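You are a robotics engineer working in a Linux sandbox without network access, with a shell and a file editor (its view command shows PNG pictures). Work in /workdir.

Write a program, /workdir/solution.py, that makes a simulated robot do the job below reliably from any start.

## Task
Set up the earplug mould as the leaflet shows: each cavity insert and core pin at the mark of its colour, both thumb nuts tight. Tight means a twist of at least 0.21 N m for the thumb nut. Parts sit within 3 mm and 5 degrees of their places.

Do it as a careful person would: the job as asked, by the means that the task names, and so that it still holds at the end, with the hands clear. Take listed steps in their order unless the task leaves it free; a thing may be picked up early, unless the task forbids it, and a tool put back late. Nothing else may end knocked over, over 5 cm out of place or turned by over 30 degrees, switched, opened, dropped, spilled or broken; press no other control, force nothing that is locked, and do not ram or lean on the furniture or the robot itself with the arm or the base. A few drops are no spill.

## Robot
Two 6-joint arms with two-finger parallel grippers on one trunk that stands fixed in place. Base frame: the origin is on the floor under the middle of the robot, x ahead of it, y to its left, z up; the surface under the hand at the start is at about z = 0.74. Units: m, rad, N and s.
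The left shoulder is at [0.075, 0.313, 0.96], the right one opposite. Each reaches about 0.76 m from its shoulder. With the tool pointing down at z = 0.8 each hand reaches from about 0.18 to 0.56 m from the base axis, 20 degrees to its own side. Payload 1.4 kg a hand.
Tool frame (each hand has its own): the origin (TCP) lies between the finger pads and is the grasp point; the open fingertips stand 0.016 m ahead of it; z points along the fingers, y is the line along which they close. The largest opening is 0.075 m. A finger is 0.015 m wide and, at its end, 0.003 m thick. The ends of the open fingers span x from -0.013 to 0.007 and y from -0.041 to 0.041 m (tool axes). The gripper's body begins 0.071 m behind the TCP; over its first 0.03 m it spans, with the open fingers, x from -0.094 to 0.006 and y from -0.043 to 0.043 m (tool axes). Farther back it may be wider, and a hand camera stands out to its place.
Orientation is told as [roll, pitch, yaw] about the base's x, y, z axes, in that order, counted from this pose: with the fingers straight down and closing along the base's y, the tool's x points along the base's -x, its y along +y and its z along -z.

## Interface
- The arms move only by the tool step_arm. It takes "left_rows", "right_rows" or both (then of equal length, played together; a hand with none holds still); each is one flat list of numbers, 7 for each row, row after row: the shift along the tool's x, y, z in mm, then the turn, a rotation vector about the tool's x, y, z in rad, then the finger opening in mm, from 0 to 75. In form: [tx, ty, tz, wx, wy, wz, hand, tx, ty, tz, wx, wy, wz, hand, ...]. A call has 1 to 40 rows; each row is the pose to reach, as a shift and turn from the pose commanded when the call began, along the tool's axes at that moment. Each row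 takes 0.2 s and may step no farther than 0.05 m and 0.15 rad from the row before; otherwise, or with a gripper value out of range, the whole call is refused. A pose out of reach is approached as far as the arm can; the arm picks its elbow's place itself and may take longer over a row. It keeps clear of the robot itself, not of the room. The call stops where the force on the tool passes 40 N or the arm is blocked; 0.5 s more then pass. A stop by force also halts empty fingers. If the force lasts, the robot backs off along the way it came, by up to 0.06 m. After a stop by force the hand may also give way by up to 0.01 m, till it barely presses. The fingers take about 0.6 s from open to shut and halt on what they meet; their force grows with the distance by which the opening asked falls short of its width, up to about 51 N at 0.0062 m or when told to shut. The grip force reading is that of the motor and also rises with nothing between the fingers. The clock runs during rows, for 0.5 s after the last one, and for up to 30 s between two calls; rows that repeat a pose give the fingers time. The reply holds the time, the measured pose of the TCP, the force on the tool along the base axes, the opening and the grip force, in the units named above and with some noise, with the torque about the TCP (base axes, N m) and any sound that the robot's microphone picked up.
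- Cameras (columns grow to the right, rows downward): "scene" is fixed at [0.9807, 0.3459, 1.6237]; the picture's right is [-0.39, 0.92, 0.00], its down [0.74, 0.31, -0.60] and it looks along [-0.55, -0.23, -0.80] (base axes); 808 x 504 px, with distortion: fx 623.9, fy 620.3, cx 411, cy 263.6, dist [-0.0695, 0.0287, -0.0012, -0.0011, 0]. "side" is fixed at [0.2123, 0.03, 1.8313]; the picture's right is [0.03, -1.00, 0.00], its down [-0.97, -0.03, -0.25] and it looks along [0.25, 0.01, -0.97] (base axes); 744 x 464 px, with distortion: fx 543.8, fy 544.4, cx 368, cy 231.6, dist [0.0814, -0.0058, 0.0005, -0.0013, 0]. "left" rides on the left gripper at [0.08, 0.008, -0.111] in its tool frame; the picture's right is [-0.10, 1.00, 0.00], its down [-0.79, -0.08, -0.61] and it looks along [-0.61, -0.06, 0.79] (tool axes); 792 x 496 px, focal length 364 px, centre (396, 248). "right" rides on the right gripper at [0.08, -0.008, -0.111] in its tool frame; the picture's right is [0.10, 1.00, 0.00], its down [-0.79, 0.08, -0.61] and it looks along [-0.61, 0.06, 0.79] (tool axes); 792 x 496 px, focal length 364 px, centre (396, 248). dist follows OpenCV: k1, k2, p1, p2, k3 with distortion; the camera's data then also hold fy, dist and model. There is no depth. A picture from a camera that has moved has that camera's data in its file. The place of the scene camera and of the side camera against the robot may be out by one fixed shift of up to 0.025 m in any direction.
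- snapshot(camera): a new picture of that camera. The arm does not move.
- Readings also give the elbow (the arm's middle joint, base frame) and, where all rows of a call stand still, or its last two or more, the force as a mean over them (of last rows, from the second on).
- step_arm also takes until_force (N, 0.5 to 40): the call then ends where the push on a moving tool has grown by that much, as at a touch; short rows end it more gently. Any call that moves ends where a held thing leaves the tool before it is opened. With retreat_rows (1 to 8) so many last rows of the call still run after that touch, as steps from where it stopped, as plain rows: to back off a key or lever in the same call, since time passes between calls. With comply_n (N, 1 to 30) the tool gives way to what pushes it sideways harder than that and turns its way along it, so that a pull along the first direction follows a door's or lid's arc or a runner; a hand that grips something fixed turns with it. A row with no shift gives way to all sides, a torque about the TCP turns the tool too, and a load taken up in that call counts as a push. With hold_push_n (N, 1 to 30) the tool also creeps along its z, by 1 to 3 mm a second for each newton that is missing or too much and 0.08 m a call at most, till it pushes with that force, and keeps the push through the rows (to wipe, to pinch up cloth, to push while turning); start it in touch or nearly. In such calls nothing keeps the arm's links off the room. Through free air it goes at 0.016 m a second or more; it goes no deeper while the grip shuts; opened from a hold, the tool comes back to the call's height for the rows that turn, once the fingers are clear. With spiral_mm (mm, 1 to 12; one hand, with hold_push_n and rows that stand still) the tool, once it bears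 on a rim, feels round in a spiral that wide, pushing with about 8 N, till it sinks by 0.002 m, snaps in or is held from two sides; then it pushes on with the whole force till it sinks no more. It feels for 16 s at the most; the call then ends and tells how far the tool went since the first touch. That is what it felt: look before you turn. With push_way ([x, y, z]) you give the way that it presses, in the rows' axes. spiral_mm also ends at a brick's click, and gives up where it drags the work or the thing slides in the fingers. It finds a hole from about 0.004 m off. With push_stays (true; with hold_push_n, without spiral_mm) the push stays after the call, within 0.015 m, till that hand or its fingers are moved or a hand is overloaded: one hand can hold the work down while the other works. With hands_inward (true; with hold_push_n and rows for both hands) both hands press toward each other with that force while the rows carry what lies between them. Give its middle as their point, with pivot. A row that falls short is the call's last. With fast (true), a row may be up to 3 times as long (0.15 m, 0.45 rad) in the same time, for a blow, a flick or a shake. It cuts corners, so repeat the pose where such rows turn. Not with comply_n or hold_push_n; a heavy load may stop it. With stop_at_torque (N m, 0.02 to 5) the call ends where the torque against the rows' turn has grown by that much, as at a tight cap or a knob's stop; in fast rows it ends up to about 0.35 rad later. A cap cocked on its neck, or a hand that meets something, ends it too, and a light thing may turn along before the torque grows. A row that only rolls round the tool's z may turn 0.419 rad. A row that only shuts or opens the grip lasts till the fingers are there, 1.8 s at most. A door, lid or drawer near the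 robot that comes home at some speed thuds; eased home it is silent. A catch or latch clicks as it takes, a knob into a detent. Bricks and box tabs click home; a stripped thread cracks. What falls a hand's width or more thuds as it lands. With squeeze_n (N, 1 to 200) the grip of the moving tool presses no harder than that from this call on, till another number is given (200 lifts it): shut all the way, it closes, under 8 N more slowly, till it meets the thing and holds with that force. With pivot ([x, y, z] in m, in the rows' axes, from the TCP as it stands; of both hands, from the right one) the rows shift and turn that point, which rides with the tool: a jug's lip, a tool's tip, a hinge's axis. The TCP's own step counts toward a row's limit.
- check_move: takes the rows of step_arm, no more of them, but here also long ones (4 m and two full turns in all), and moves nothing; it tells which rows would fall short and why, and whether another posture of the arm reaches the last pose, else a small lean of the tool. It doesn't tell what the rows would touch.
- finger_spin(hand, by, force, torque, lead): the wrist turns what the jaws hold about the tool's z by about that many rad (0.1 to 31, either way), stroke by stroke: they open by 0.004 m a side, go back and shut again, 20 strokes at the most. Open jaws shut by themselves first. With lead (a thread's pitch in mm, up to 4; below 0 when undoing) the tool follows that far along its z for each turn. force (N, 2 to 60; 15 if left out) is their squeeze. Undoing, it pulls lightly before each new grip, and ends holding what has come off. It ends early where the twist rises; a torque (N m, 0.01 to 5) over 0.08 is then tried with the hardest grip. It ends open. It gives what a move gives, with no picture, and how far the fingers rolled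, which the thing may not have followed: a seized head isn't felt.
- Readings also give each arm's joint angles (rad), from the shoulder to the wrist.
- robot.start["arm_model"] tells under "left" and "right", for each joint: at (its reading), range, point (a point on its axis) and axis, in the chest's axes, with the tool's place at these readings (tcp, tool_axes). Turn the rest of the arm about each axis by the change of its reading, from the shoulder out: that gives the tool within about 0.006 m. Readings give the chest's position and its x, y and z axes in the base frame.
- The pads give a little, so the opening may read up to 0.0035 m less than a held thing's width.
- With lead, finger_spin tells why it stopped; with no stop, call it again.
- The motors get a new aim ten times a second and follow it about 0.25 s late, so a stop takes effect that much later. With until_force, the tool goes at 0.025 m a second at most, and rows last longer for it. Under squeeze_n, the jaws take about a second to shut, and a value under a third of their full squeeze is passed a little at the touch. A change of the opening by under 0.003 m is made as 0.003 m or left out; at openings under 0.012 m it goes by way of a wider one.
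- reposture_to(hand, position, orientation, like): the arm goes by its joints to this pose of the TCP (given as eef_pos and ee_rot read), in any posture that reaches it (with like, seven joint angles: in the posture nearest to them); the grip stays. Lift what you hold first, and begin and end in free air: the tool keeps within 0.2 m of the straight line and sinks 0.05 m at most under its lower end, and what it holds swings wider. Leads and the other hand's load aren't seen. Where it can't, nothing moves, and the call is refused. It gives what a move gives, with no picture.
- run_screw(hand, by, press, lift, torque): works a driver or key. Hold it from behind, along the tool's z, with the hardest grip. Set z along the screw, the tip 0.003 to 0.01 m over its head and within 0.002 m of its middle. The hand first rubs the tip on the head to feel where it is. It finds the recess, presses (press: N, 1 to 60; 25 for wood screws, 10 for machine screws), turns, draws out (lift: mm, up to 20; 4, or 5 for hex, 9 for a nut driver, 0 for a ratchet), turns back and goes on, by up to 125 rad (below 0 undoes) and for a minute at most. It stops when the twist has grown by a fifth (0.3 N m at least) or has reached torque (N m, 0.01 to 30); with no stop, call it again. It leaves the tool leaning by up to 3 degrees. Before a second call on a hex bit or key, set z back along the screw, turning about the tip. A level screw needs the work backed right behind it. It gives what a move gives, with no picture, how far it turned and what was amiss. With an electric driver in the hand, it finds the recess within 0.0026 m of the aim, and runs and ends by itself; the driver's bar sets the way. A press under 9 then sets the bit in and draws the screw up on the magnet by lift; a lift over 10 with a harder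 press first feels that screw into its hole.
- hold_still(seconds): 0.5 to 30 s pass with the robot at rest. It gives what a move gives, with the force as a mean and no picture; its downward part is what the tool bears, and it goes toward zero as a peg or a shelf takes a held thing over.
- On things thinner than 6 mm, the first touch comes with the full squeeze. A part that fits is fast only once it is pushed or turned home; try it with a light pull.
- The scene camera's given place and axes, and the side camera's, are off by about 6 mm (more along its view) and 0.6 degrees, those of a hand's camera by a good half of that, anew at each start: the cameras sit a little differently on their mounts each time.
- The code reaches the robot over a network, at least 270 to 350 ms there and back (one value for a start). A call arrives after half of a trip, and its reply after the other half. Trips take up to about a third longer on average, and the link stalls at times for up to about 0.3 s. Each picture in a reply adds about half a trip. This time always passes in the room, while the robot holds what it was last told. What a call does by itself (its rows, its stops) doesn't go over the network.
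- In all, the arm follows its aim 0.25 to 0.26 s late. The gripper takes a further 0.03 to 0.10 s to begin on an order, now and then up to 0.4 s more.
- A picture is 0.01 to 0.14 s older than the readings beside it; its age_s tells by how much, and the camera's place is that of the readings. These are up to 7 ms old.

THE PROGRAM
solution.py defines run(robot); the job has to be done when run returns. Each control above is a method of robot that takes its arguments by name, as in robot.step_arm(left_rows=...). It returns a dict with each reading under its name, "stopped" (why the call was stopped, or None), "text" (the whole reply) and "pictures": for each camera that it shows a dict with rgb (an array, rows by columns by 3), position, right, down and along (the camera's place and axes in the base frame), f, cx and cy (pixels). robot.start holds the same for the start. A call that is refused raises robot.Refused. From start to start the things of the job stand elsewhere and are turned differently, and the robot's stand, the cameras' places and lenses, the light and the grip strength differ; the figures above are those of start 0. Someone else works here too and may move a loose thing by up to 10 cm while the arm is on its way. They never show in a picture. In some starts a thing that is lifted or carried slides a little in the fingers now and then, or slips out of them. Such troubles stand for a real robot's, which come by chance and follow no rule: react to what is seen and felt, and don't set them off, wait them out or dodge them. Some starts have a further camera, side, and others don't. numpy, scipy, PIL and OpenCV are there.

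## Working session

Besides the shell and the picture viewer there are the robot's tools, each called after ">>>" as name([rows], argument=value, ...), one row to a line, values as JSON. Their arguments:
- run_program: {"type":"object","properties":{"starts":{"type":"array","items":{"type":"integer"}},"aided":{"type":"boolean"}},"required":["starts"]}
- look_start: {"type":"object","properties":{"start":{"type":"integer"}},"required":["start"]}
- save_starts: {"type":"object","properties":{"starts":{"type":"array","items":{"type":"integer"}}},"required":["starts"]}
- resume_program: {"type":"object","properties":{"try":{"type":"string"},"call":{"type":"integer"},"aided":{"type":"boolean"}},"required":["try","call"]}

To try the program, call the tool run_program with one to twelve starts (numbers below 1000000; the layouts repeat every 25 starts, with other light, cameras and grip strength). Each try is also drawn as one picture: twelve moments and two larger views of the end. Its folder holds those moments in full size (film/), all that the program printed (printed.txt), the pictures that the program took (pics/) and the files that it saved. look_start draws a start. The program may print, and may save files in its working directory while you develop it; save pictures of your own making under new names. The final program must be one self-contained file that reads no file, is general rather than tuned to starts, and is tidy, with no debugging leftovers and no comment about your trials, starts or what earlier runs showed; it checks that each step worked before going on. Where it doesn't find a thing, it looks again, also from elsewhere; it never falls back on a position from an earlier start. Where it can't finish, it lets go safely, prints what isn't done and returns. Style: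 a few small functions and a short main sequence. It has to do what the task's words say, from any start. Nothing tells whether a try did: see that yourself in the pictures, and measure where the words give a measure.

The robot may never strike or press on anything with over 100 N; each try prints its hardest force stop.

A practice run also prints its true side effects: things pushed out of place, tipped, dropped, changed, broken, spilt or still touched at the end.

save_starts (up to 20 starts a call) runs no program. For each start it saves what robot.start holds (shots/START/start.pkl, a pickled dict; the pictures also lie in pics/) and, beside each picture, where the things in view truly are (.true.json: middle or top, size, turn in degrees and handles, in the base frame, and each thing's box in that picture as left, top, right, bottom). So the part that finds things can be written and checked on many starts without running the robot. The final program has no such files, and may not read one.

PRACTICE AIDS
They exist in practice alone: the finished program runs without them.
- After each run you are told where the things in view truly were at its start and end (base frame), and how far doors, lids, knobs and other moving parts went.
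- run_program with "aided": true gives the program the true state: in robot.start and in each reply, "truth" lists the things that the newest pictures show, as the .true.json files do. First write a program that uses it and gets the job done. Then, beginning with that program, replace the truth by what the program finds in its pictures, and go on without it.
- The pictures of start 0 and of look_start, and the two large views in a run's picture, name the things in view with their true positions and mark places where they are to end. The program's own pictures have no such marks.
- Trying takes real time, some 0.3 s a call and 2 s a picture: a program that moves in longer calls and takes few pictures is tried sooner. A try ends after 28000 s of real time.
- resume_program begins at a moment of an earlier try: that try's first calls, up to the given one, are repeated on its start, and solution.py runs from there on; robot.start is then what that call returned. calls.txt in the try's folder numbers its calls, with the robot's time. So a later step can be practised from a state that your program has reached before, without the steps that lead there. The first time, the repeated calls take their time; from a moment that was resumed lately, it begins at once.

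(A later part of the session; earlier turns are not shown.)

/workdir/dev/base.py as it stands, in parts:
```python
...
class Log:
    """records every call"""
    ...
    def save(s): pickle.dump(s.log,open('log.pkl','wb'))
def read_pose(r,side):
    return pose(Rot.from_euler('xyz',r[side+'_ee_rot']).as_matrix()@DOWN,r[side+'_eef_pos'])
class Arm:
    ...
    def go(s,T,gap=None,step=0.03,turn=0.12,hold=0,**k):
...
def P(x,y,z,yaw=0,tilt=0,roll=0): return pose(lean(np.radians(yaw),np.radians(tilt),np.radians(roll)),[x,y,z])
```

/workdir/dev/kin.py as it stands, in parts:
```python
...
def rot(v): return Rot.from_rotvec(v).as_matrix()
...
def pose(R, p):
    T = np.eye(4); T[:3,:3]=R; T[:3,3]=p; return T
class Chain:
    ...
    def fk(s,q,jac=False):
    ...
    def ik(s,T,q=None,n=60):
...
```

```bash
cd /workdir; ls runs/003_start0 runs/003_start0/pics | head -70; head -40 runs/003_start0/printed.txt | cut -c1-900; head -8 runs/003_start0/calls.txt | cut -c1-300
cat > dev/sheet.py <<'E'
import sys,cv2,numpy as np,glob
# sheet.py out cols scale gamma files...
out,cols,sc,g=sys.argv[1],int(sys.argv[2]),float(sys.argv[3]),float(sys.argv[4])
ims=[]
for f in sys.argv[5:]:
    im=cv2.imread(f); im=((im/255.)**g*255).astype(np.uint8)
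    im=cv2.resize(im,(int(792*sc),int(496*sc)),interpolation=cv2.INTER_AREA if sc<1 else cv2.INTER_CUBIC)
    cv2.putText(im,f.split('/')[-1][:-4],(4,16),0,0.5,(0,255,255),1); ims.append(im)
while len(ims)%cols: ims.append(ims[0]*0)
cv2.imwrite(out,np.vstack([np.hstack(ims[i:i+cols]) for i in range(0,len(ims),cols)]))
E
python3 dev/sheet.py view/a.png 2 1 0.7 $(ls runs/003_start0/pics/*left.png | sed -n 2,9p)
```

```text
runs/003_start0:
calls.txt
film
film.png
log.pkl
pics
printed.txt
solution.py

runs/003_start0/pics:
000_left.json
000_left.png
000_right.json
000_right.png
000_scene.json
000_scene.png
000_side.json
000_side.png
002_left.json
002_left.png
004_left.json
004_left.png
007_left.json
007_left.png
009_left.json
009_left.png
012_left.json
012_left.png
014_left.json
014_left.png
017_left.json
017_left.png
019_left.json
019_left.png
022_left.json
022_left.png
024_right.json
024_right.png
027_right.json
027_right.png
029_right.json
029_right.png
031_right.json
031_right.png
034_right.json
034_right.png
036_right.json
036_right.png
039_right.json
039_right.png
/workdir/runs/003_start0 True
time: 2.5
left_eef_pos: [0.4009, 0.3012, 0.9494]
left_ee_rot: [0.0, -0.016, -0.021]
left_ft_force: [-4.4, 0.8, -1.9]
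left_wrist_torque: [0.03, -0.02, -0.1]
left_finger_gap: 0.075
left_grasp_force: 0.0
left_joint angles: [-0.002, 0.426, 0.0, 1.426, 1.274, 1.569, -0.023]
left_elbow: [0.1891, 0.3001, 1.2001]
right_eef_pos: [0.2849, -0.4262, 0.9618]
right_ee_rot: [-0.007, 0.017, -0.016]
right_ft_force: [0.1, 0.4, 0.1]
right_wrist_torque: [-0.02, -0.03, -0.02]
right_finger_gap: 0.075
right_grasp_force: 0.1
right_joint angles: [-0.433, 0.112, 0.0, 1.784, 1.26, 1.583, -0.417]
right_elbow: [0.1051, -0.3209, 1.222]
left joints allow a turn about the tool's z of: [2.094, -2.094]
chest position: [0.0, 0.0002, 0.9599]
chest axes: [[1.0, 0.0, 0.0], [0.0, 1.0, 0.0], [0.0, 0.0, 1.0]]
dict_keys(['stopped', 'text', 'time', 'left_eef_pos', 'left_ee_rot', 'left_ft_force', 'left_wrist_torque', 'left_finger_gap', 'left_grasp_force', 'left_joint angles', 'left_elbow', 'right_eef_pos', 'right_ee_rot', 'right_ft_force', 'right_wrist_torque', 'right_finger_gap', 'right_grasp_force', 'right_joint angles', 'right_elbow', "left joints allow a turn about the tool's z of", 'chest position', 'chest axes', 'truth', 'pictures']) dict_keys([]) [ 0.9   1.2  -0.6  -0.01 -0.92 -1.2 ] 0.4728243350982666
taken
0.9253993034362793
(0.5, 0.3, 0.85, 0, 10) [-10.     0.8    1.6    0.     1.81  -0.29] [-0.002  0.724  1.337  0.937  1.569 -0.007] None [-6.8, 0.7, -1.9]
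(0.44, 0.294, 0.81, 0, 20) [-15.5    1.7   -7.5   -0.2    4.53  -0.59] [0.01  0.469 1.976 0.424 1.569 0.002] None [3.9, 0.8, -1.2]
(0.49, 0.27, 0.81, 0, 50) [-4.4   1.2  -2.3   0.29  2.38 -0.73] [ 0.086  0.41   2.318 -0.415  1.628  0.045] None [1.9, 0.3, 0.5]
(0.56, 0.28, 0.9, 0, 60) [ -1.3   -1.9  -12.2   -0.12   0.7    0.49] [ 0.059  0.379  2.103 -0.375  1.628  0.037] None [-0.5, -1.5, -2.7]
(0.45, 0.12, 0.9, -30, 10) [ 7.1   0.    3.   -0.68 -2.8   1.17] [ 0.433  0.625  1.292  1.     1.569 -0.072] None [-5.8, 1.6, -0.8]
(0.48, 0.09, 0.83, -35, 10) [-5.    8.3   2.9   1.05  0.84  1.43] [ 0.461  0.867  1.157  0.965  1.559 -0.124] None [-6.0, 3.8, -0.8]
(0.45, 0.12, 0.82, -45, 50) [-12.4    4.6  -19.5    2.6    5.01   1.49] [ 0.344  0.426  2.271 -0.284  1.265 -0.286] None [3.4, -2.2, -1.9]
(0.35, 0.35, 0.95, 0, 0) [ 4.1  -4.5  -1.7  -0.6  -2.4  -1.33] [-0.14   0.232  1.686  1.185  1.553 -0.162] None [-4.7, -0.2, -1.8]
(0.4, -0.2, 0.95, 0, 0) [ 1.8  -1.7   0.8   0.12 -1.03  1.09] [0.253 0.48  1.34  1.304 1.573 0.232] None [-6.0, -1.9, -2.3]
(0.53, -0.15, 0.84, 10, 15) [-10.    -3.8    1.4    0.59   1.94  -1.41] [0.3   0.871 1.119 0.923 1.59  0.15 ] None [-7.7, -2.1, -1.5]
(0.45, -0.12, 0.81, 10, 20) [ -8.1   -4.4  -11.8   -0.8    3.7    1.08] [0.433 0.648 1.702 0.518 1.639 0.23 ] None [5.2, 1.7, -0.9]
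(0.42, -0.13, 0.79, 10, 55) [-5.8  -2.1  -5.3  -0.02  3.36  0.25] [ 0.532  0.436  2.517 -0.686  1.84   0.232] None [1.5, -1.3, 2.2]
(0.5, -0.15, 0.82, 10, 55) [ 4.8  -0.1  13.9   1.43 -2.92 -1.53] [ 0.379  0.452  2.264 -0.578  1.758  0.136] None [-3.6, -1.5, 1.8]
(0.47, 0.04, 0.83, 40, 40) [ 6.7   0.1  11.4   1.82 -2.5  -1.88] [0.689 0.67  1.635 0.084 1.588 0.014] None [-4.0, -2.4, 1.0]
(0.55, 0.08, 0.93, 20, 55) [ 2.4  -1.8  13.4   1.08 -1.44  1.39] [0.716 0.756 1.206 0.216 1.85  0.199] None [-5.7, -5.7, -0.8]
right hand would fall short: row 1 (row 1: the arm is stretched; short by 0.205 m and 0.0 rad; no clear posture reaches the last pose from here)
1 2.5 s step_arm
2 2.9 s snapshot
3 4.8 s step_arm
4 5.2 s snapshot
5 6.8 s step_arm
6 7.2 s snapshot
7 9.2 s step_arm
8 9.5 s snapshot
```

View /workdir/view/a.png

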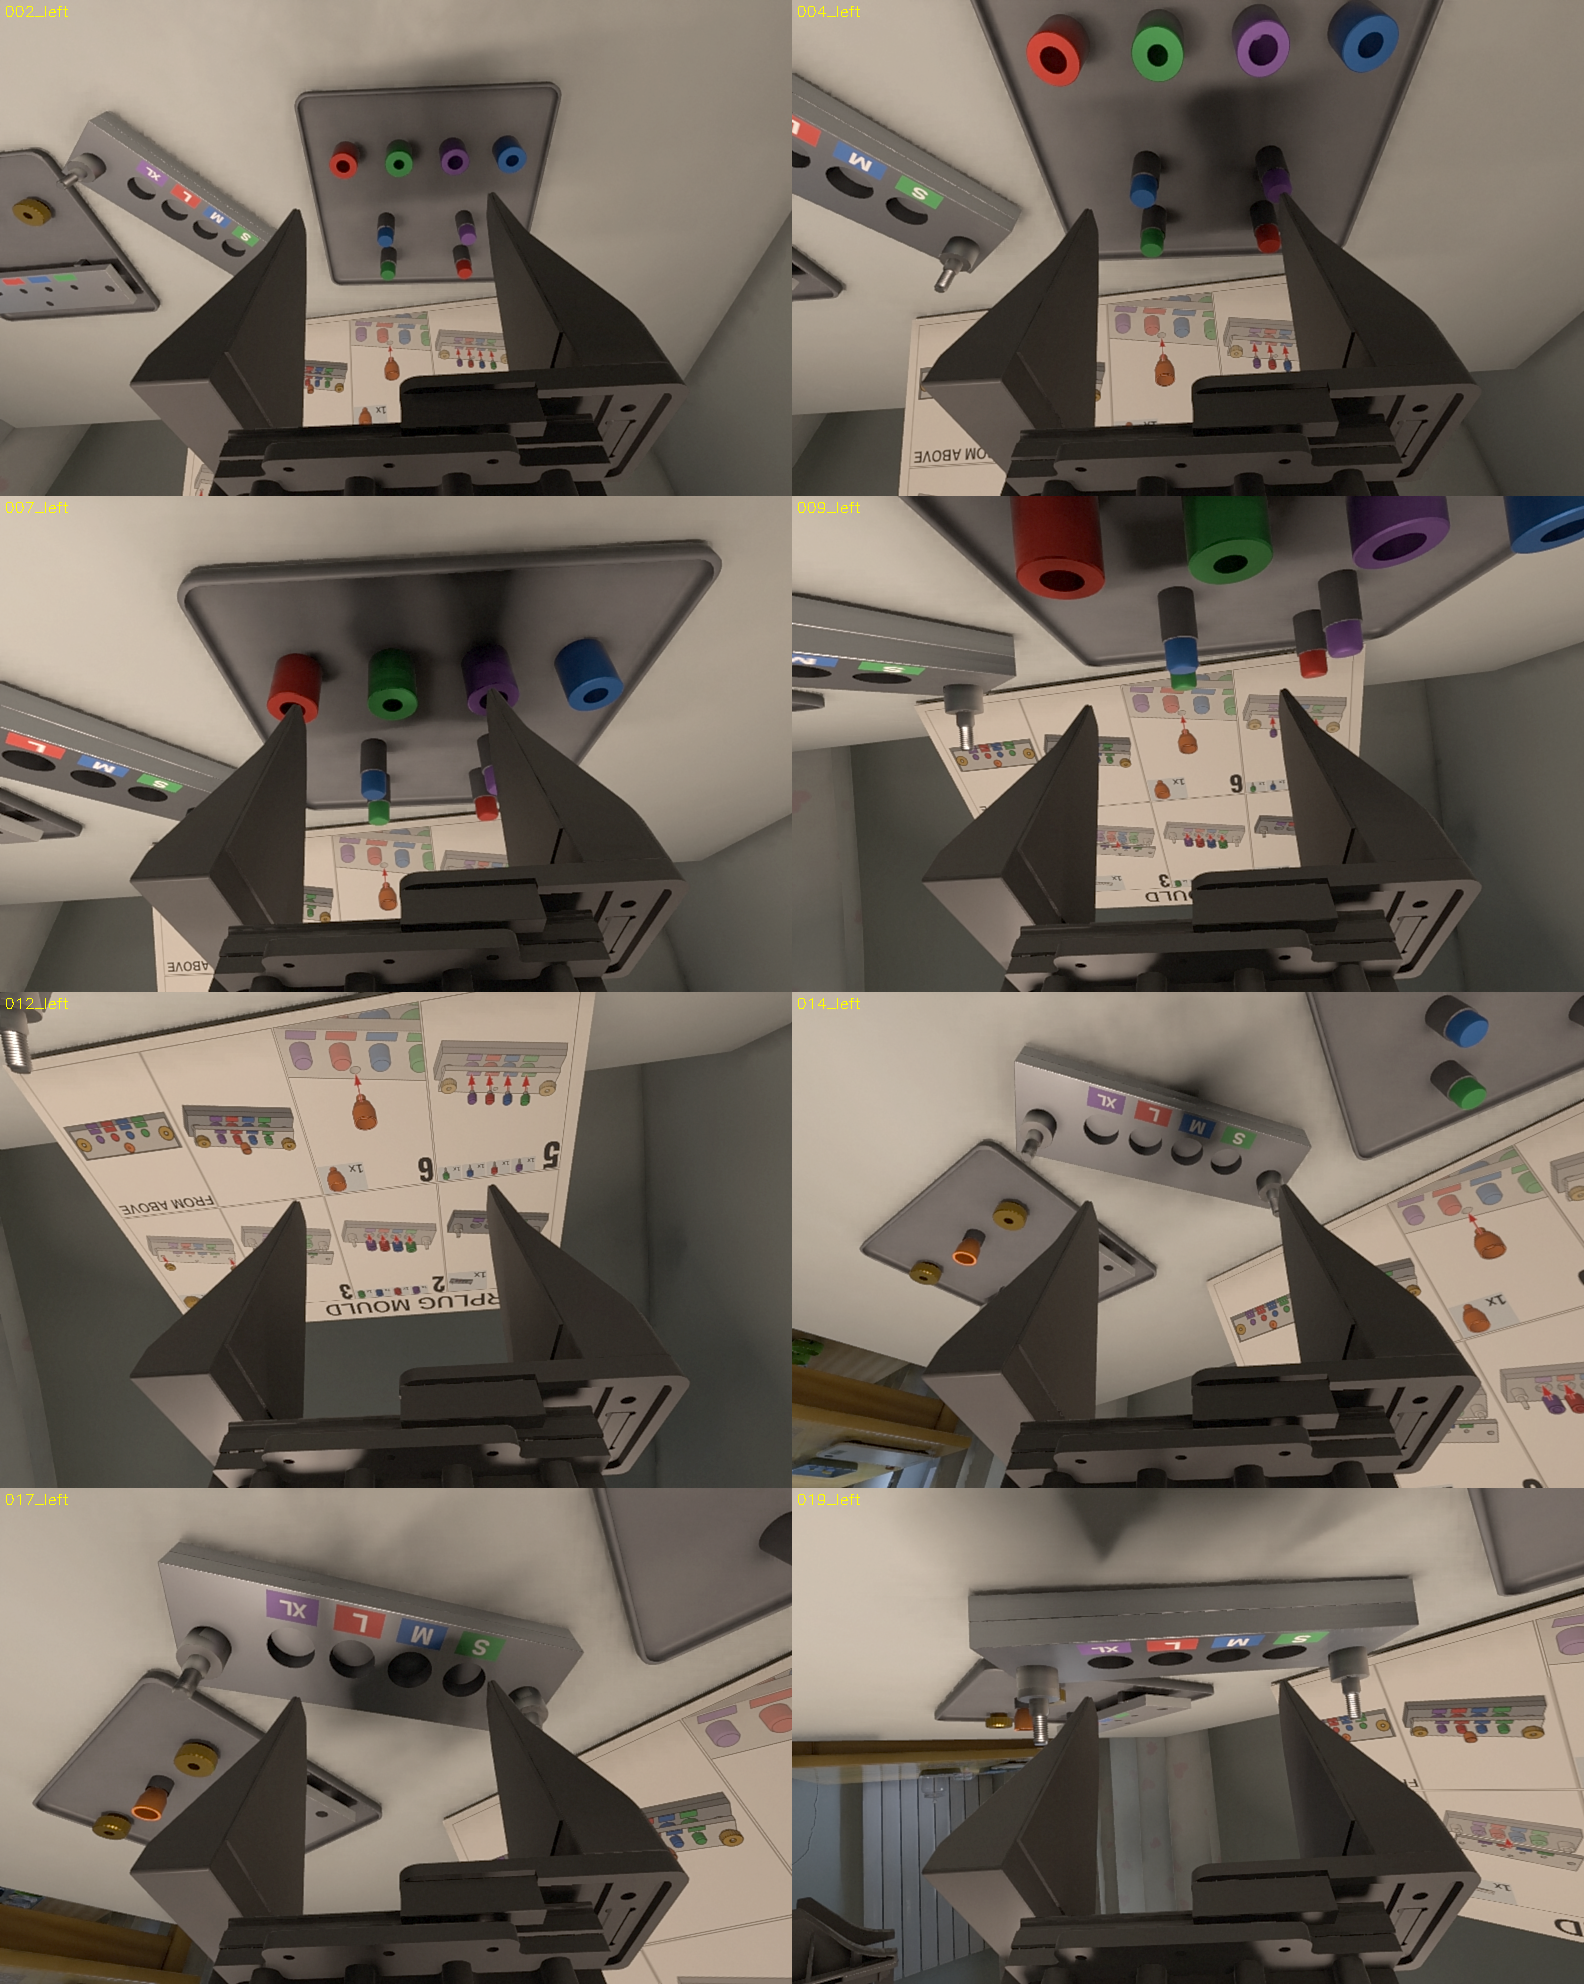

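```bash
cd /workdir; python3 dev/sheet.py view/a.png 2 1 0.7 runs/003_start0/pics/0{24,27,29,31,34,36}_right.png; python3 - <<'E'
import cv2,numpy as np
a=cv2.imread('/workdir/runs/003_start0/pics/012_left.png')[0:340,30:630][::-1,::-1]
a=((a/255.)**.7*255).astype(np.uint8)
cv2.imwrite('/workdir/view/b.png',cv2.resize(a,None,fx=2.6,fy=2.6,interpolation=cv2.INTER_CUBIC))
E
```

```text
(no output)
```

View /workdir/view/a.png

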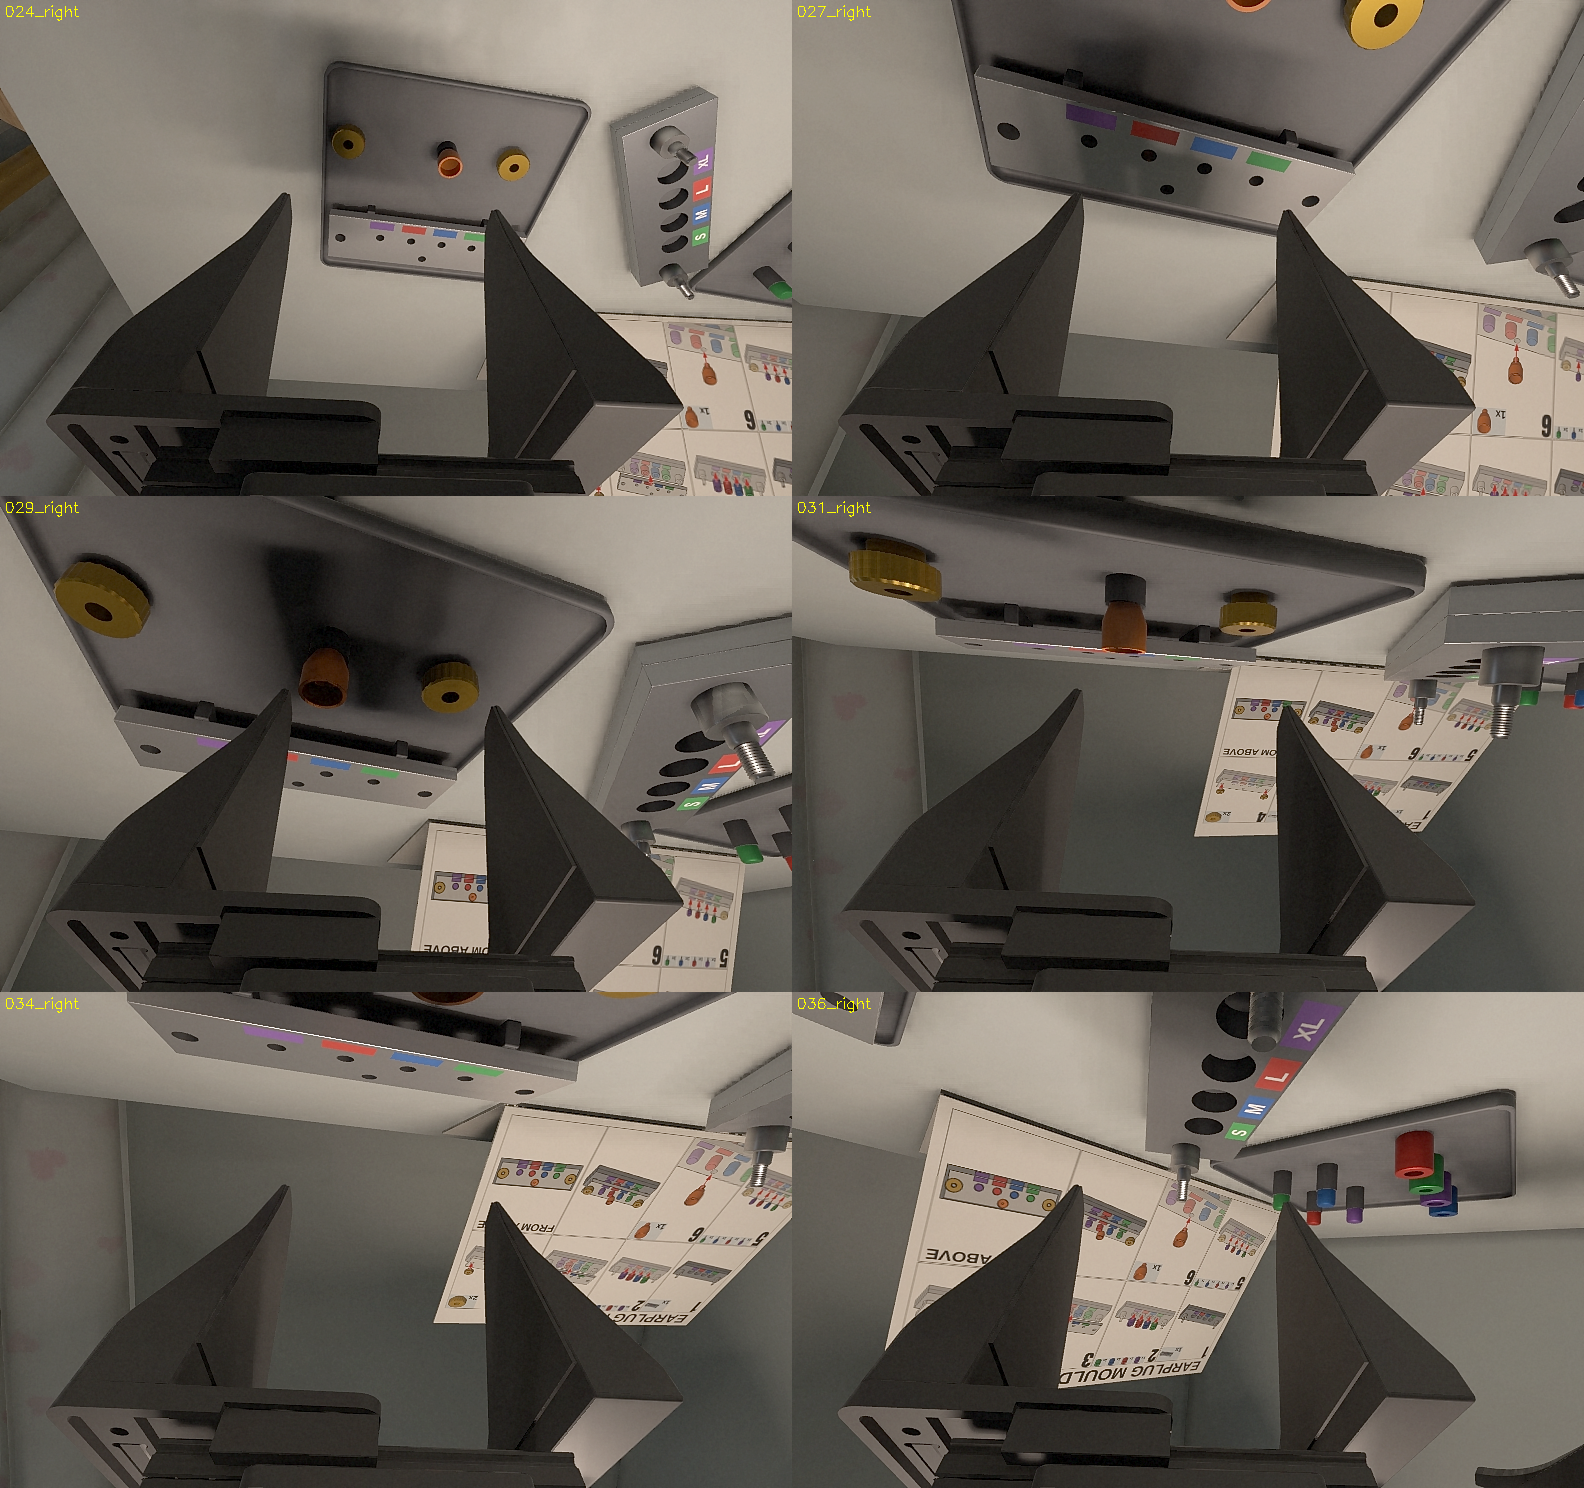

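View /workdir/view/b.png

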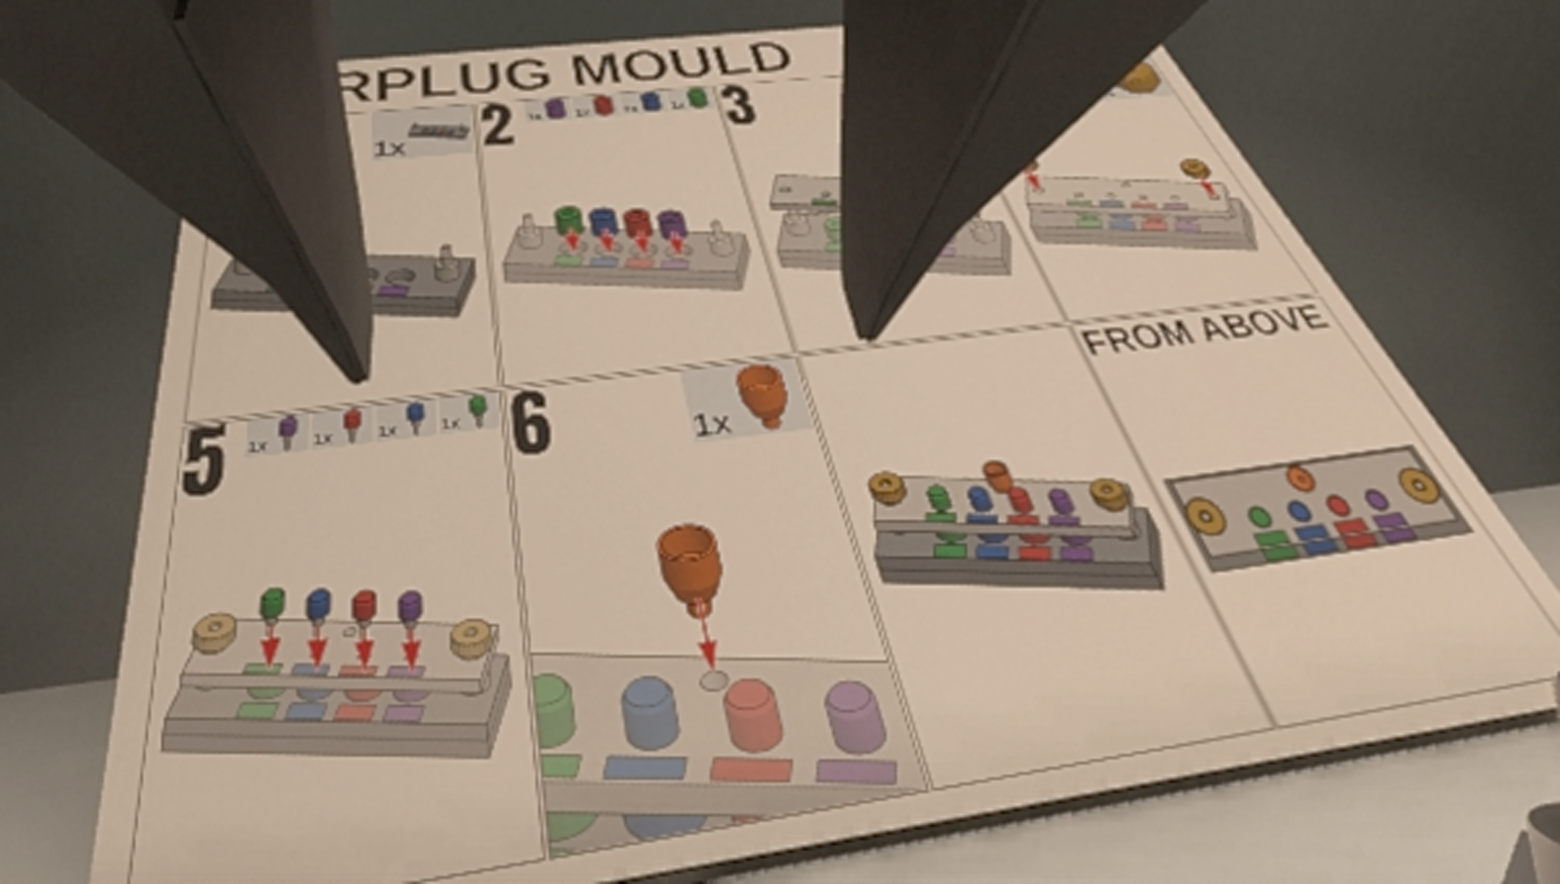

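```bash
cd /workdir; cat > dev/an1.py <<'E'
import sys; sys.path.insert(0,'dev')
from base import *
log=pickle.load(open(sys.argv[1],'rb'))
st=log[0][2]
for side in('left','right'):
    c=Chain(st,side);cmd=read_pose(st,side);qp=c.at
    for n,k,r in log[1:]:
        if n=='step_arm' and side+'_rows' in k:
            row=np.array(k[side+'_rows'][-7:])
            cmd=cmd@pose(rot(row[3:6]),row[:3]/1000)
            q=np.array(r[side+'_joint angles'])[[0,1,3,4,5,6]]
            qc,e=c.ik(cmd,q)
            T=read_pose(r,side);F=c.fk(q)
            print(side[0],'dq',(q-qp).round(2),'err',((q-qc)*1000).round(0),'fk',((F[:3,3]-T[:3,3])*1000).round(1)); qp=q
        elif n=='snapshot' and k['camera']==side:
            q=np.array(r[side+'_joint angles'])[[0,1,3,4,5,6]]
            print('      drift',((q-qp)*1000).round(0))
E
python3 dev/an1.py runs/003_start0/log.pkl
```

```text
l dq [ 0.73  0.34 -0.38  0.02 -0.01  0.7 ] err [ -2. -12.  18. -22.  -2. -23.] fk [ 0.   0.4 -0.3]Traceback (most recent call last):
  File "/workdir/dev/an1.py", line 16, in <module>
    q=np.array(r[side+'_joint angles'])[[0,1,3,4,5,6]]
               ~^^^^^^^^^^^^^^^^^^^^^^
KeyError: 'left_joint angles'
```

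```bash
cd /workdir; sed -i '/elif n==.snapshot/,$d' dev/an1.py; python3 dev/an1.py runs/003_start0/log.pkl; python3 - <<'E'
import pickle
log=pickle.load(open('/workdir/runs/003_start0/log.pkl','rb'))
print(log[2][2].keys(), {k:v for k,v in log[2][2]['pictures']['left'].items() if k!='rgb'}); print(log[2][2]['truth'][:2]); print(log[1][2]['truth'][:2]); print(log[-1][2].keys())
E
```

```text
l dq [ 0.73  0.34 -0.38  0.02 -0.01  0.7 ] err [ -2. -12.  18. -22.  -2. -23.] fk [ 0.   0.4 -0.3]
l dq [ 0.    0.3  -0.09 -0.34  0.    0.02] err [ -2. -11.  14.  27.  -2.  -7.] fk [ 0.1  0.3 -0.4]
l dq [ 0.01 -0.26  0.64 -0.51  0.    0.01] err [ -7.  21. -10.  65.  -8. -14.] fk [0.4 0.5 0.3]
l dq [ 0.08 -0.06  0.34 -0.84  0.06  0.04] err [ -5.  -5. -15.  62. -12. -13.] fk [-0.6 -0.1 -0.5]
l dq [-0.03 -0.03 -0.21  0.04  0.   -0.01] err [  6.  26.  11. -25.  11.  10.] fk [0.  0.5 0.1]
l dq [ 0.37  0.25 -0.81  1.38 -0.06 -0.11] err [ -3. -27.  32. -56.  14.  15.] fk [-0.1 -0.2  0.3]
l dq [ 0.03  0.24 -0.14 -0.04 -0.01 -0.05] err [ -7. -19.  22.  17.  13.  16.] fk [-0.4 -0.2  0.4]
l dq [-0.12 -0.44  1.11 -1.25 -0.29 -0.16] err [ 13.  32. -14.  74.  37.  18.] fk [-0.3 -0.2  0.1]
l dq [-0.48 -0.19 -0.58  1.47  0.29  0.12] err [  8. -23.  31. -46. -18. -14.] fk [-0.2  0.3 -0.2]
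r dq [ 0.69  0.37 -0.44  0.04 -0.01  0.65] err [ -1. -12.  11. -17.   2. -22.] fk [-0.1  0.3  0. ]
r dq [ 0.05  0.39 -0.22 -0.38  0.02 -0.08] err [ -9. -19.  29.  21. -15.  20.] fk [-0.3 -0.3 -0.3]
r dq [ 0.13 -0.22  0.58 -0.4   0.05  0.08] err [ -8.  39. -20.  45. -22. -22.] fk [-0.5 -0.6 -0.5]
r dq [ 0.1  -0.21  0.82 -1.2   0.2   0.  ] err [ -9. -12. -14.  78. -28.  15.] fk [0.  0.8 0.2]
r dq [-0.15  0.02 -0.25  0.11 -0.08 -0.1 ] err [  3. -26.  16. -44.  23.  19.] fk [0.1 0.5 0.2]
r dq [ 0.31  0.22 -0.63  0.66 -0.17 -0.12] err [ -2. -28.  28. -54.  22.  19.] fk [0.1 0.5 0.4]
r dq [ 0.03  0.09 -0.43  0.13  0.26  0.18] err [ -9. -32.  24. -29. -26. -24.] fk [-0.2  0.6  0.5]
dict_keys(['stopped', 'text', 'taken', 'truth', 'pictures']) {'position': array([0.3168, 0.3079, 1.0593]), 'right': array([1.042e-01, 9.946e-01, 2.000e-04]), 'down': array([ 0.7824, -0.0821,  0.6173]), 'along': array([ 0.6139, -0.0642, -0.7867]), 'f': 364.2, 'cx': 396.0, 'cy': 248.0, 'age_s': 0.041}
[{'name': 'mould bolster', 'centre': [0.492, 0.081, 0.773], 'size': [0.21, 0.068, 0.066], 'yaw': -145.0, 'tilt': 0, 'foot_top_z': [0.74, 0.806]}, {'name': 'cavity insert', 'centre': [0.457, 0.294, 0.758], 'size': [0.024, 0.024, 0.028], 'yaw': -96.0, 'tilt': 0, 'foot_top_z': [0.744, 0.772]}]
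[{'name': 'mould bolster', 'centre': [0.492, 0.081, 0.773], 'size': [0.21, 0.068, 0.066], 'yaw': -145.0, 'tilt': 0, 'foot_top_z': [0.74, 0.806]}, {'name': 'cavity insert', 'centre': [0.457, 0.294, 0.758], 'size': [0.024, 0.024, 0.028], 'yaw': -96.0, 'tilt': 0, 'foot_top_z': [0.744, 0.772]}]
dict_keys(['stopped', 'text', 'right hand would fall short', 'truth', 'pictures'])
```

```bash
cd /workdir; cat > solution.py <<'E'
import sys, os
sys.path.insert(0,'/workdir/dev')
from base import *
def run(robot):
    robot=Log(robot)
    L=Arm(robot,'left')
    c=L.chain
    T=P(.45,.2,.86,-10,20)
    L.go(T); q0,_=c.ik(T,L.q)
    print('settle',L.last['time'],((L.q-q0)*1000).round())
    for s in (.5,.5,1,2,4):
        L.last=robot.hold_still(seconds=s); print('   ',L.last['time'],((L.q-q0)*1000).round(),L.last['left_ft_force'])
    d=np.array([.5,1,-1,1,1,1])
    for a in [10,20,30,40,50,55,60,62,64,66,60,50,40,30,20,10,0,-10,-20,-30,-32,-34,-36,-38,-40,0,40,-40]:
        qc=q0+d*a/1000
        L.go(c.fk(qc),hold=2)
        print(a,L.last['time'],((L.q-q0)*1000*np.sign(d)).round(),'err',((L.q-qc)*1000*np.sign(d)).round(),L.last['left_ft_force'])
    robot.save()
E
```

```text
(no output)
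```

>>> run_program(starts=[0])

```text
start 0: the program ran to its end; ended at 56 s after 34 calls; force stops 0; side effects: none; picture: runs/004_start0/film.png
truly, at the start (base frame, m): mould bolster middle [0.492, 0.081, 0.773], turned -145.0 degrees; cavity insert middle [0.457, 0.294, 0.758], turned -96.0 degrees; core pin middle [0.575, 0.267, 0.764], turned -96.0 degrees; cavity insert middle [0.466, 0.39, 0.758], turned -96.0 degrees; core pin middle [0.53, 0.271, 0.764], turned -96.0 degrees; cavity insert middle [0.452, 0.246, 0.758], turned -96.0 degrees; core pin middle [0.583, 0.346, 0.764], turned -96.0 degrees; cavity insert middle [0.462, 0.342, 0.758], turned -96.0 degrees; core pin middle [0.538, 0.351, 0.764], turned -96.0 degrees; mould lid plate middle [0.566, -0.146, 0.761], turned -92.0 degrees; filling nozzle middle [0.466, -0.143, 0.76], turned -92.0 degrees; thumb nut middle [0.468, -0.083, 0.752], turned -92.0 degrees; thumb nut middle [0.463, -0.23, 0.752], turned -58.0 degrees; insert tray middle [0.514, 0.313, 0.754], turned -96.0 degrees; plate tray middle [0.516, -0.144, 0.748], turned -92.0 degrees
truly, at the end (base frame, m): mould bolster middle [0.492, 0.081, 0.773], turned -145.0 degrees; cavity insert middle [0.457, 0.294, 0.758], turned -96.0 degrees; core pin middle [0.575, 0.267, 0.764], turned -96.0 degrees; cavity insert middle [0.466, 0.39, 0.758], turned -96.0 degrees; core pin middle [0.53, 0.271, 0.764], turned -96.0 degrees; cavity insert middle [0.452, 0.246, 0.758], turned -96.0 degrees; core pin middle [0.583, 0.346, 0.764], turned -96.0 degrees; cavity insert middle [0.462, 0.342, 0.758], turned -96.0 degrees; core pin middle [0.538, 0.351, 0.764], turned -96.0 degrees; mould lid plate middle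 [0.566, -0.146, 0.761], turned -92.0 degrees; filling nozzle middle [0.466, -0.143, 0.76], turned -92.0 degrees; thumb nut middle [0.468, -0.083, 0.752], turned -92.0 degrees; thumb nut middle [0.463, -0.23, 0.752], turned -58.0 degrees; insert tray middle [0.514, 0.313, 0.754], turned -96.0 degrees; leaflet middle [0.767, 0.204, 0.873], turned -87.0 degrees; plate tray middle [0.516, -0.144, 0.748], turned -92.0 degrees
8, -0.7]
    15.5 [ -9. -11.  21.   4. -11. -14.] [-3.4, 0.7, -0.6]
10 16.9 [ -7.  -6. -11.   6.  -5.  -3.] err [-12. -16. -21.  -4. -15. -13.] [-5.8, 1.9, 0.1]
20 18.4 [-4.  3. -0.  6.  4. -0.] err [-14. -17. -20. -14. -16. -20.] [-4.9, 2.4, -1.1]
30 19.8 [ 5. 12.  8. 18. 16. 16.] err [-10. -18. -22. -12. -14. -14.] [-5.4, 1.8, -0.6]
40 21.2 [12. 19. 15. 23. 32. 28.] err [ -8. -21. -25. -17.  -8. -12.] [-4.2, 3.3, -0.3]
50 22.7 [14. 29. 27. 34. 34. 35.] err [-11. -21. -23. -16. -16. -15.] [-5.8, 2.5, -1.2]
55 24.1 [17. 36. 34. 39. 39. 40.] err [-10. -19. -21. -16. -16. -15.] [-4.4, 1.7, 0.0]
60 25.6 [19. 41. 40. 46. 46. 47.] err [-11. -19. -20. -14. -14. -13.] [-5.6, 2.2, 0.1]
62 27.0 [21. 41. 40. 46. 48. 49.] err [-10. -21. -22. -16. -14. -13.] [-5.2, 3.1, 0.0]
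64 28.4 [21. 46. 47. 53. 48. 52.] err [-11. -18. -17. -11. -16. -12.] [-5.6, 2.6, -0.2]
66 29.9 [23. 46. 48. 55. 55. 56.] err [-10. -20. -18. -11. -11. -10.] [-4.4, 1.8, -0.3]
60 31.3 [23. 46. 48. 55. 53. 54.] err [ -7. -14. -12.  -5.  -7.  -6.] [-3.1, 1.4, 0.8]
50 32.7 [23. 46. 48. 55. 53. 54.] err [-2. -4. -2.  5.  3.  4.] [-1.7, 0.9, -0.3]
40 34.2 [19. 46. 48. 55. 51. 52.] err [-1.  6.  8. 15. 11. 12.] [0.6, 0.0, 0.9]
30 35.6 [17. 46. 47. 41. 43. 45.] err [ 2. 16. 17. 11. 13. 15.] [4.2, -1.9, 1.2]
20 37.0 [17. 45. 34. 32. 36. 35.] err [ 7. 25. 14. 12. 16. 15.] [4.8, -1.6, -0.8]
10 38.5 [14. 41. 22. 20. 23. 23.] err [ 9. 31. 12. 10. 13. 13.] [5.1, -2.6, -1.1]
0 39.9 [ 9. 33. 19. 16.  9. 11.] err [ 9. 33. 19. 16.  9. 11.] [5.6, -1.9, 0.2]
-10 41.3 [ 3. 22.  5.  2.  2.  5.] err [ 8. 32. 15. 12. 12. 15.] [4.8, -2.7, -1.2]
-20 42.8 [  0.   6. -13. -15.  -6.  -9.] err [10. 26.  7.  5. 14. 11.] [4.9, -2.2, -0.7]
-30 44.2 [ -5.  -1. -14. -15. -13. -16.] err [10. 29. 16. 15. 17. 14.] [5.9, -3.0, -0.5]
-32 45.6 [ -7.  -6. -21. -19. -18. -17.] err [ 9. 26. 11. 13. 14. 15.] [4.5, -2.0, -1.0]
-34 47.1 [ -9.  -6. -21. -19. -18. -17.] err [ 8. 28. 13. 15. 16. 17.] [3.8, -1.6, -0.2]
-36 48.5 [-11.  -6. -23. -20. -24. -21.] err [ 7. 30. 13. 16. 12. 15.] [5.2, -2.9, -0.5]
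-38 50.0 [-11.  -9. -30. -33. -24. -23.] err [ 8. 29.  8.  5. 14. 15.] [5.2, -2.4, -0.8]
-40 51.4 [-11. -11. -30. -33. -24. -23.] err [ 9. 29. 10.  7. 16. 17.] [5.0, -2.6, -0.6]
0 52.8 [ -4.  -9. -28. -19. -13. -14.] err [ -4.  -9. -28. -19. -13. -14.] [-4.3, 1.4, -1.2]
40 54.2 [12. 19. 20. 27. 30. 26.] err [ -8. -21. -20. -13. -10. -14.] [-5.2, 2.2, -0.2]
-40 55.6 [-16. -13. -28. -26. -24. -26.] err [ 4. 27. 12. 14. 16. 14.] [4.6, -2.0, -0.6]
```

```bash
cd /workdir; head -7 runs/004_start0/printed.txt; cat > dev/an2.py <<'E'
import sys; sys.path.insert(0,'dev')
from base import *
log=pickle.load(open(sys.argv[1],'rb'))
st=log[0][2]
side='left'
c=Chain(st,side);cmd=read_pose(st,side)
E=[];TAU=[]
for n,k,r in log[1:]:
    if n=='step_arm' and side+'_rows' in k:
        row=np.array(k[side+'_rows'][-7:])
        cmd=cmd@pose(rot(row[3:6]),row[:3]/1000)
        q=np.array(r[side+'_joint angles'])[[0,1,3,4,5,6]]
        qc,e=c.ik(cmd,q)
        T,J,_=c.fk(q,True)
        E.append(q-qc);TAU.append(J.T@np.r_[r[side+'_ft_force'],r[side+'_wrist_torque']])
E=np.array(E)[1:];TAU=np.array(TAU)[1:]
for j in range(6):
    p=np.polyfit(E[:,j],TAU[:,j],1); print(j,p,np.std(np.polyval(p,E[:,j])-TAU[:,j]))
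E
python3 dev/an2.py runs/004_start0/log.pkl
```

```text
settle 3.3 [-11. -13.  27.   7. -18. -23.]
    4.7 [ -9. -13.  25.   6. -13. -14.] [-4.7, 2.5, 0.6]
    6.0 [ -9. -13.  25.   6. -13. -14.] [-4.6, 1.7, 0.1]
    7.9 [ -9. -13.  23.   6. -13. -14.] [-3.7, 1.7, 0.2]
    10.7 [ -9. -11.  23.   4. -13. -14.] [-4.8, 0.8, -0.7]
    15.5 [ -9. -11.  21.   4. -11. -14.] [-3.4, 0.7, -0.6]
10 16.9 [ -7.  -6. -11.   6.  -5.  -3.] err [-12. -16. -21.  -4. -15. -13.] [-5.8, 1.9, 0.1]
0 [34.2123  0.0261] 0.1902639038441486
1 [-19.9122   0.2428] 0.2654790231143558
2 [100.3445  -0.2363] 0.3791275231430099
3 [-85.8167   0.0444] 0.4882676856226414
4 [-6.9412  0.0011] 0.08554977739914864
5 [ 7.3391 -0.006 ] 0.028109231200570187
```

```bash
cd /workdir; cat > dev/zoom.py <<'E'
import sys,cv2,numpy as np
def zoom(im,x0,y0,x1,y1,k,g=0.7,grid=20):
    a=((im[y0:y1,x0:x1]/255.)**g*255).astype(np.uint8)
    a=cv2.resize(a,None,fx=k,fy=k,interpolation=cv2.INTER_CUBIC)
    if grid:
        for x in range(-(-x0//grid)*grid,x1,grid):
            X=int((x-x0+.5)*k); cv2.line(a,(X,0),(X,8),(0,255,255),1); cv2.putText(a,str(x),(X-12,20),0,0.35,(0,255,255),1)
        for y in range(-(-y0//grid)*grid,y1,grid):
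            Y=int((y-y0+.5)*k); cv2.line(a,(0,Y),(8,Y),(0,255,255),1); cv2.putText(a,str(y),(10,Y+4),0,0.35,(0,255,255),1)
    return a
if __name__=='__main__':
    im=cv2.imread(sys.argv[2]); cv2.imwrite(sys.argv[1],zoom(im,*map(int,sys.argv[3:7]),float(sys.argv[7])))
E
python3 - <<'E'
import sys; sys.path.insert(0,'/workdir/dev')
from zoom import *
d='/workdir/runs/003_start0/pics/'
a=zoom(cv2.imread(d+'017_left.png'),140,40,640,260,3)
b=zoom(cv2.imread(d+'019_left.png'),140,70,640,270,3)
cv2.imwrite('/workdir/view/a.png',np.vstack([a,b]))
E
```

```text
(no output)
```

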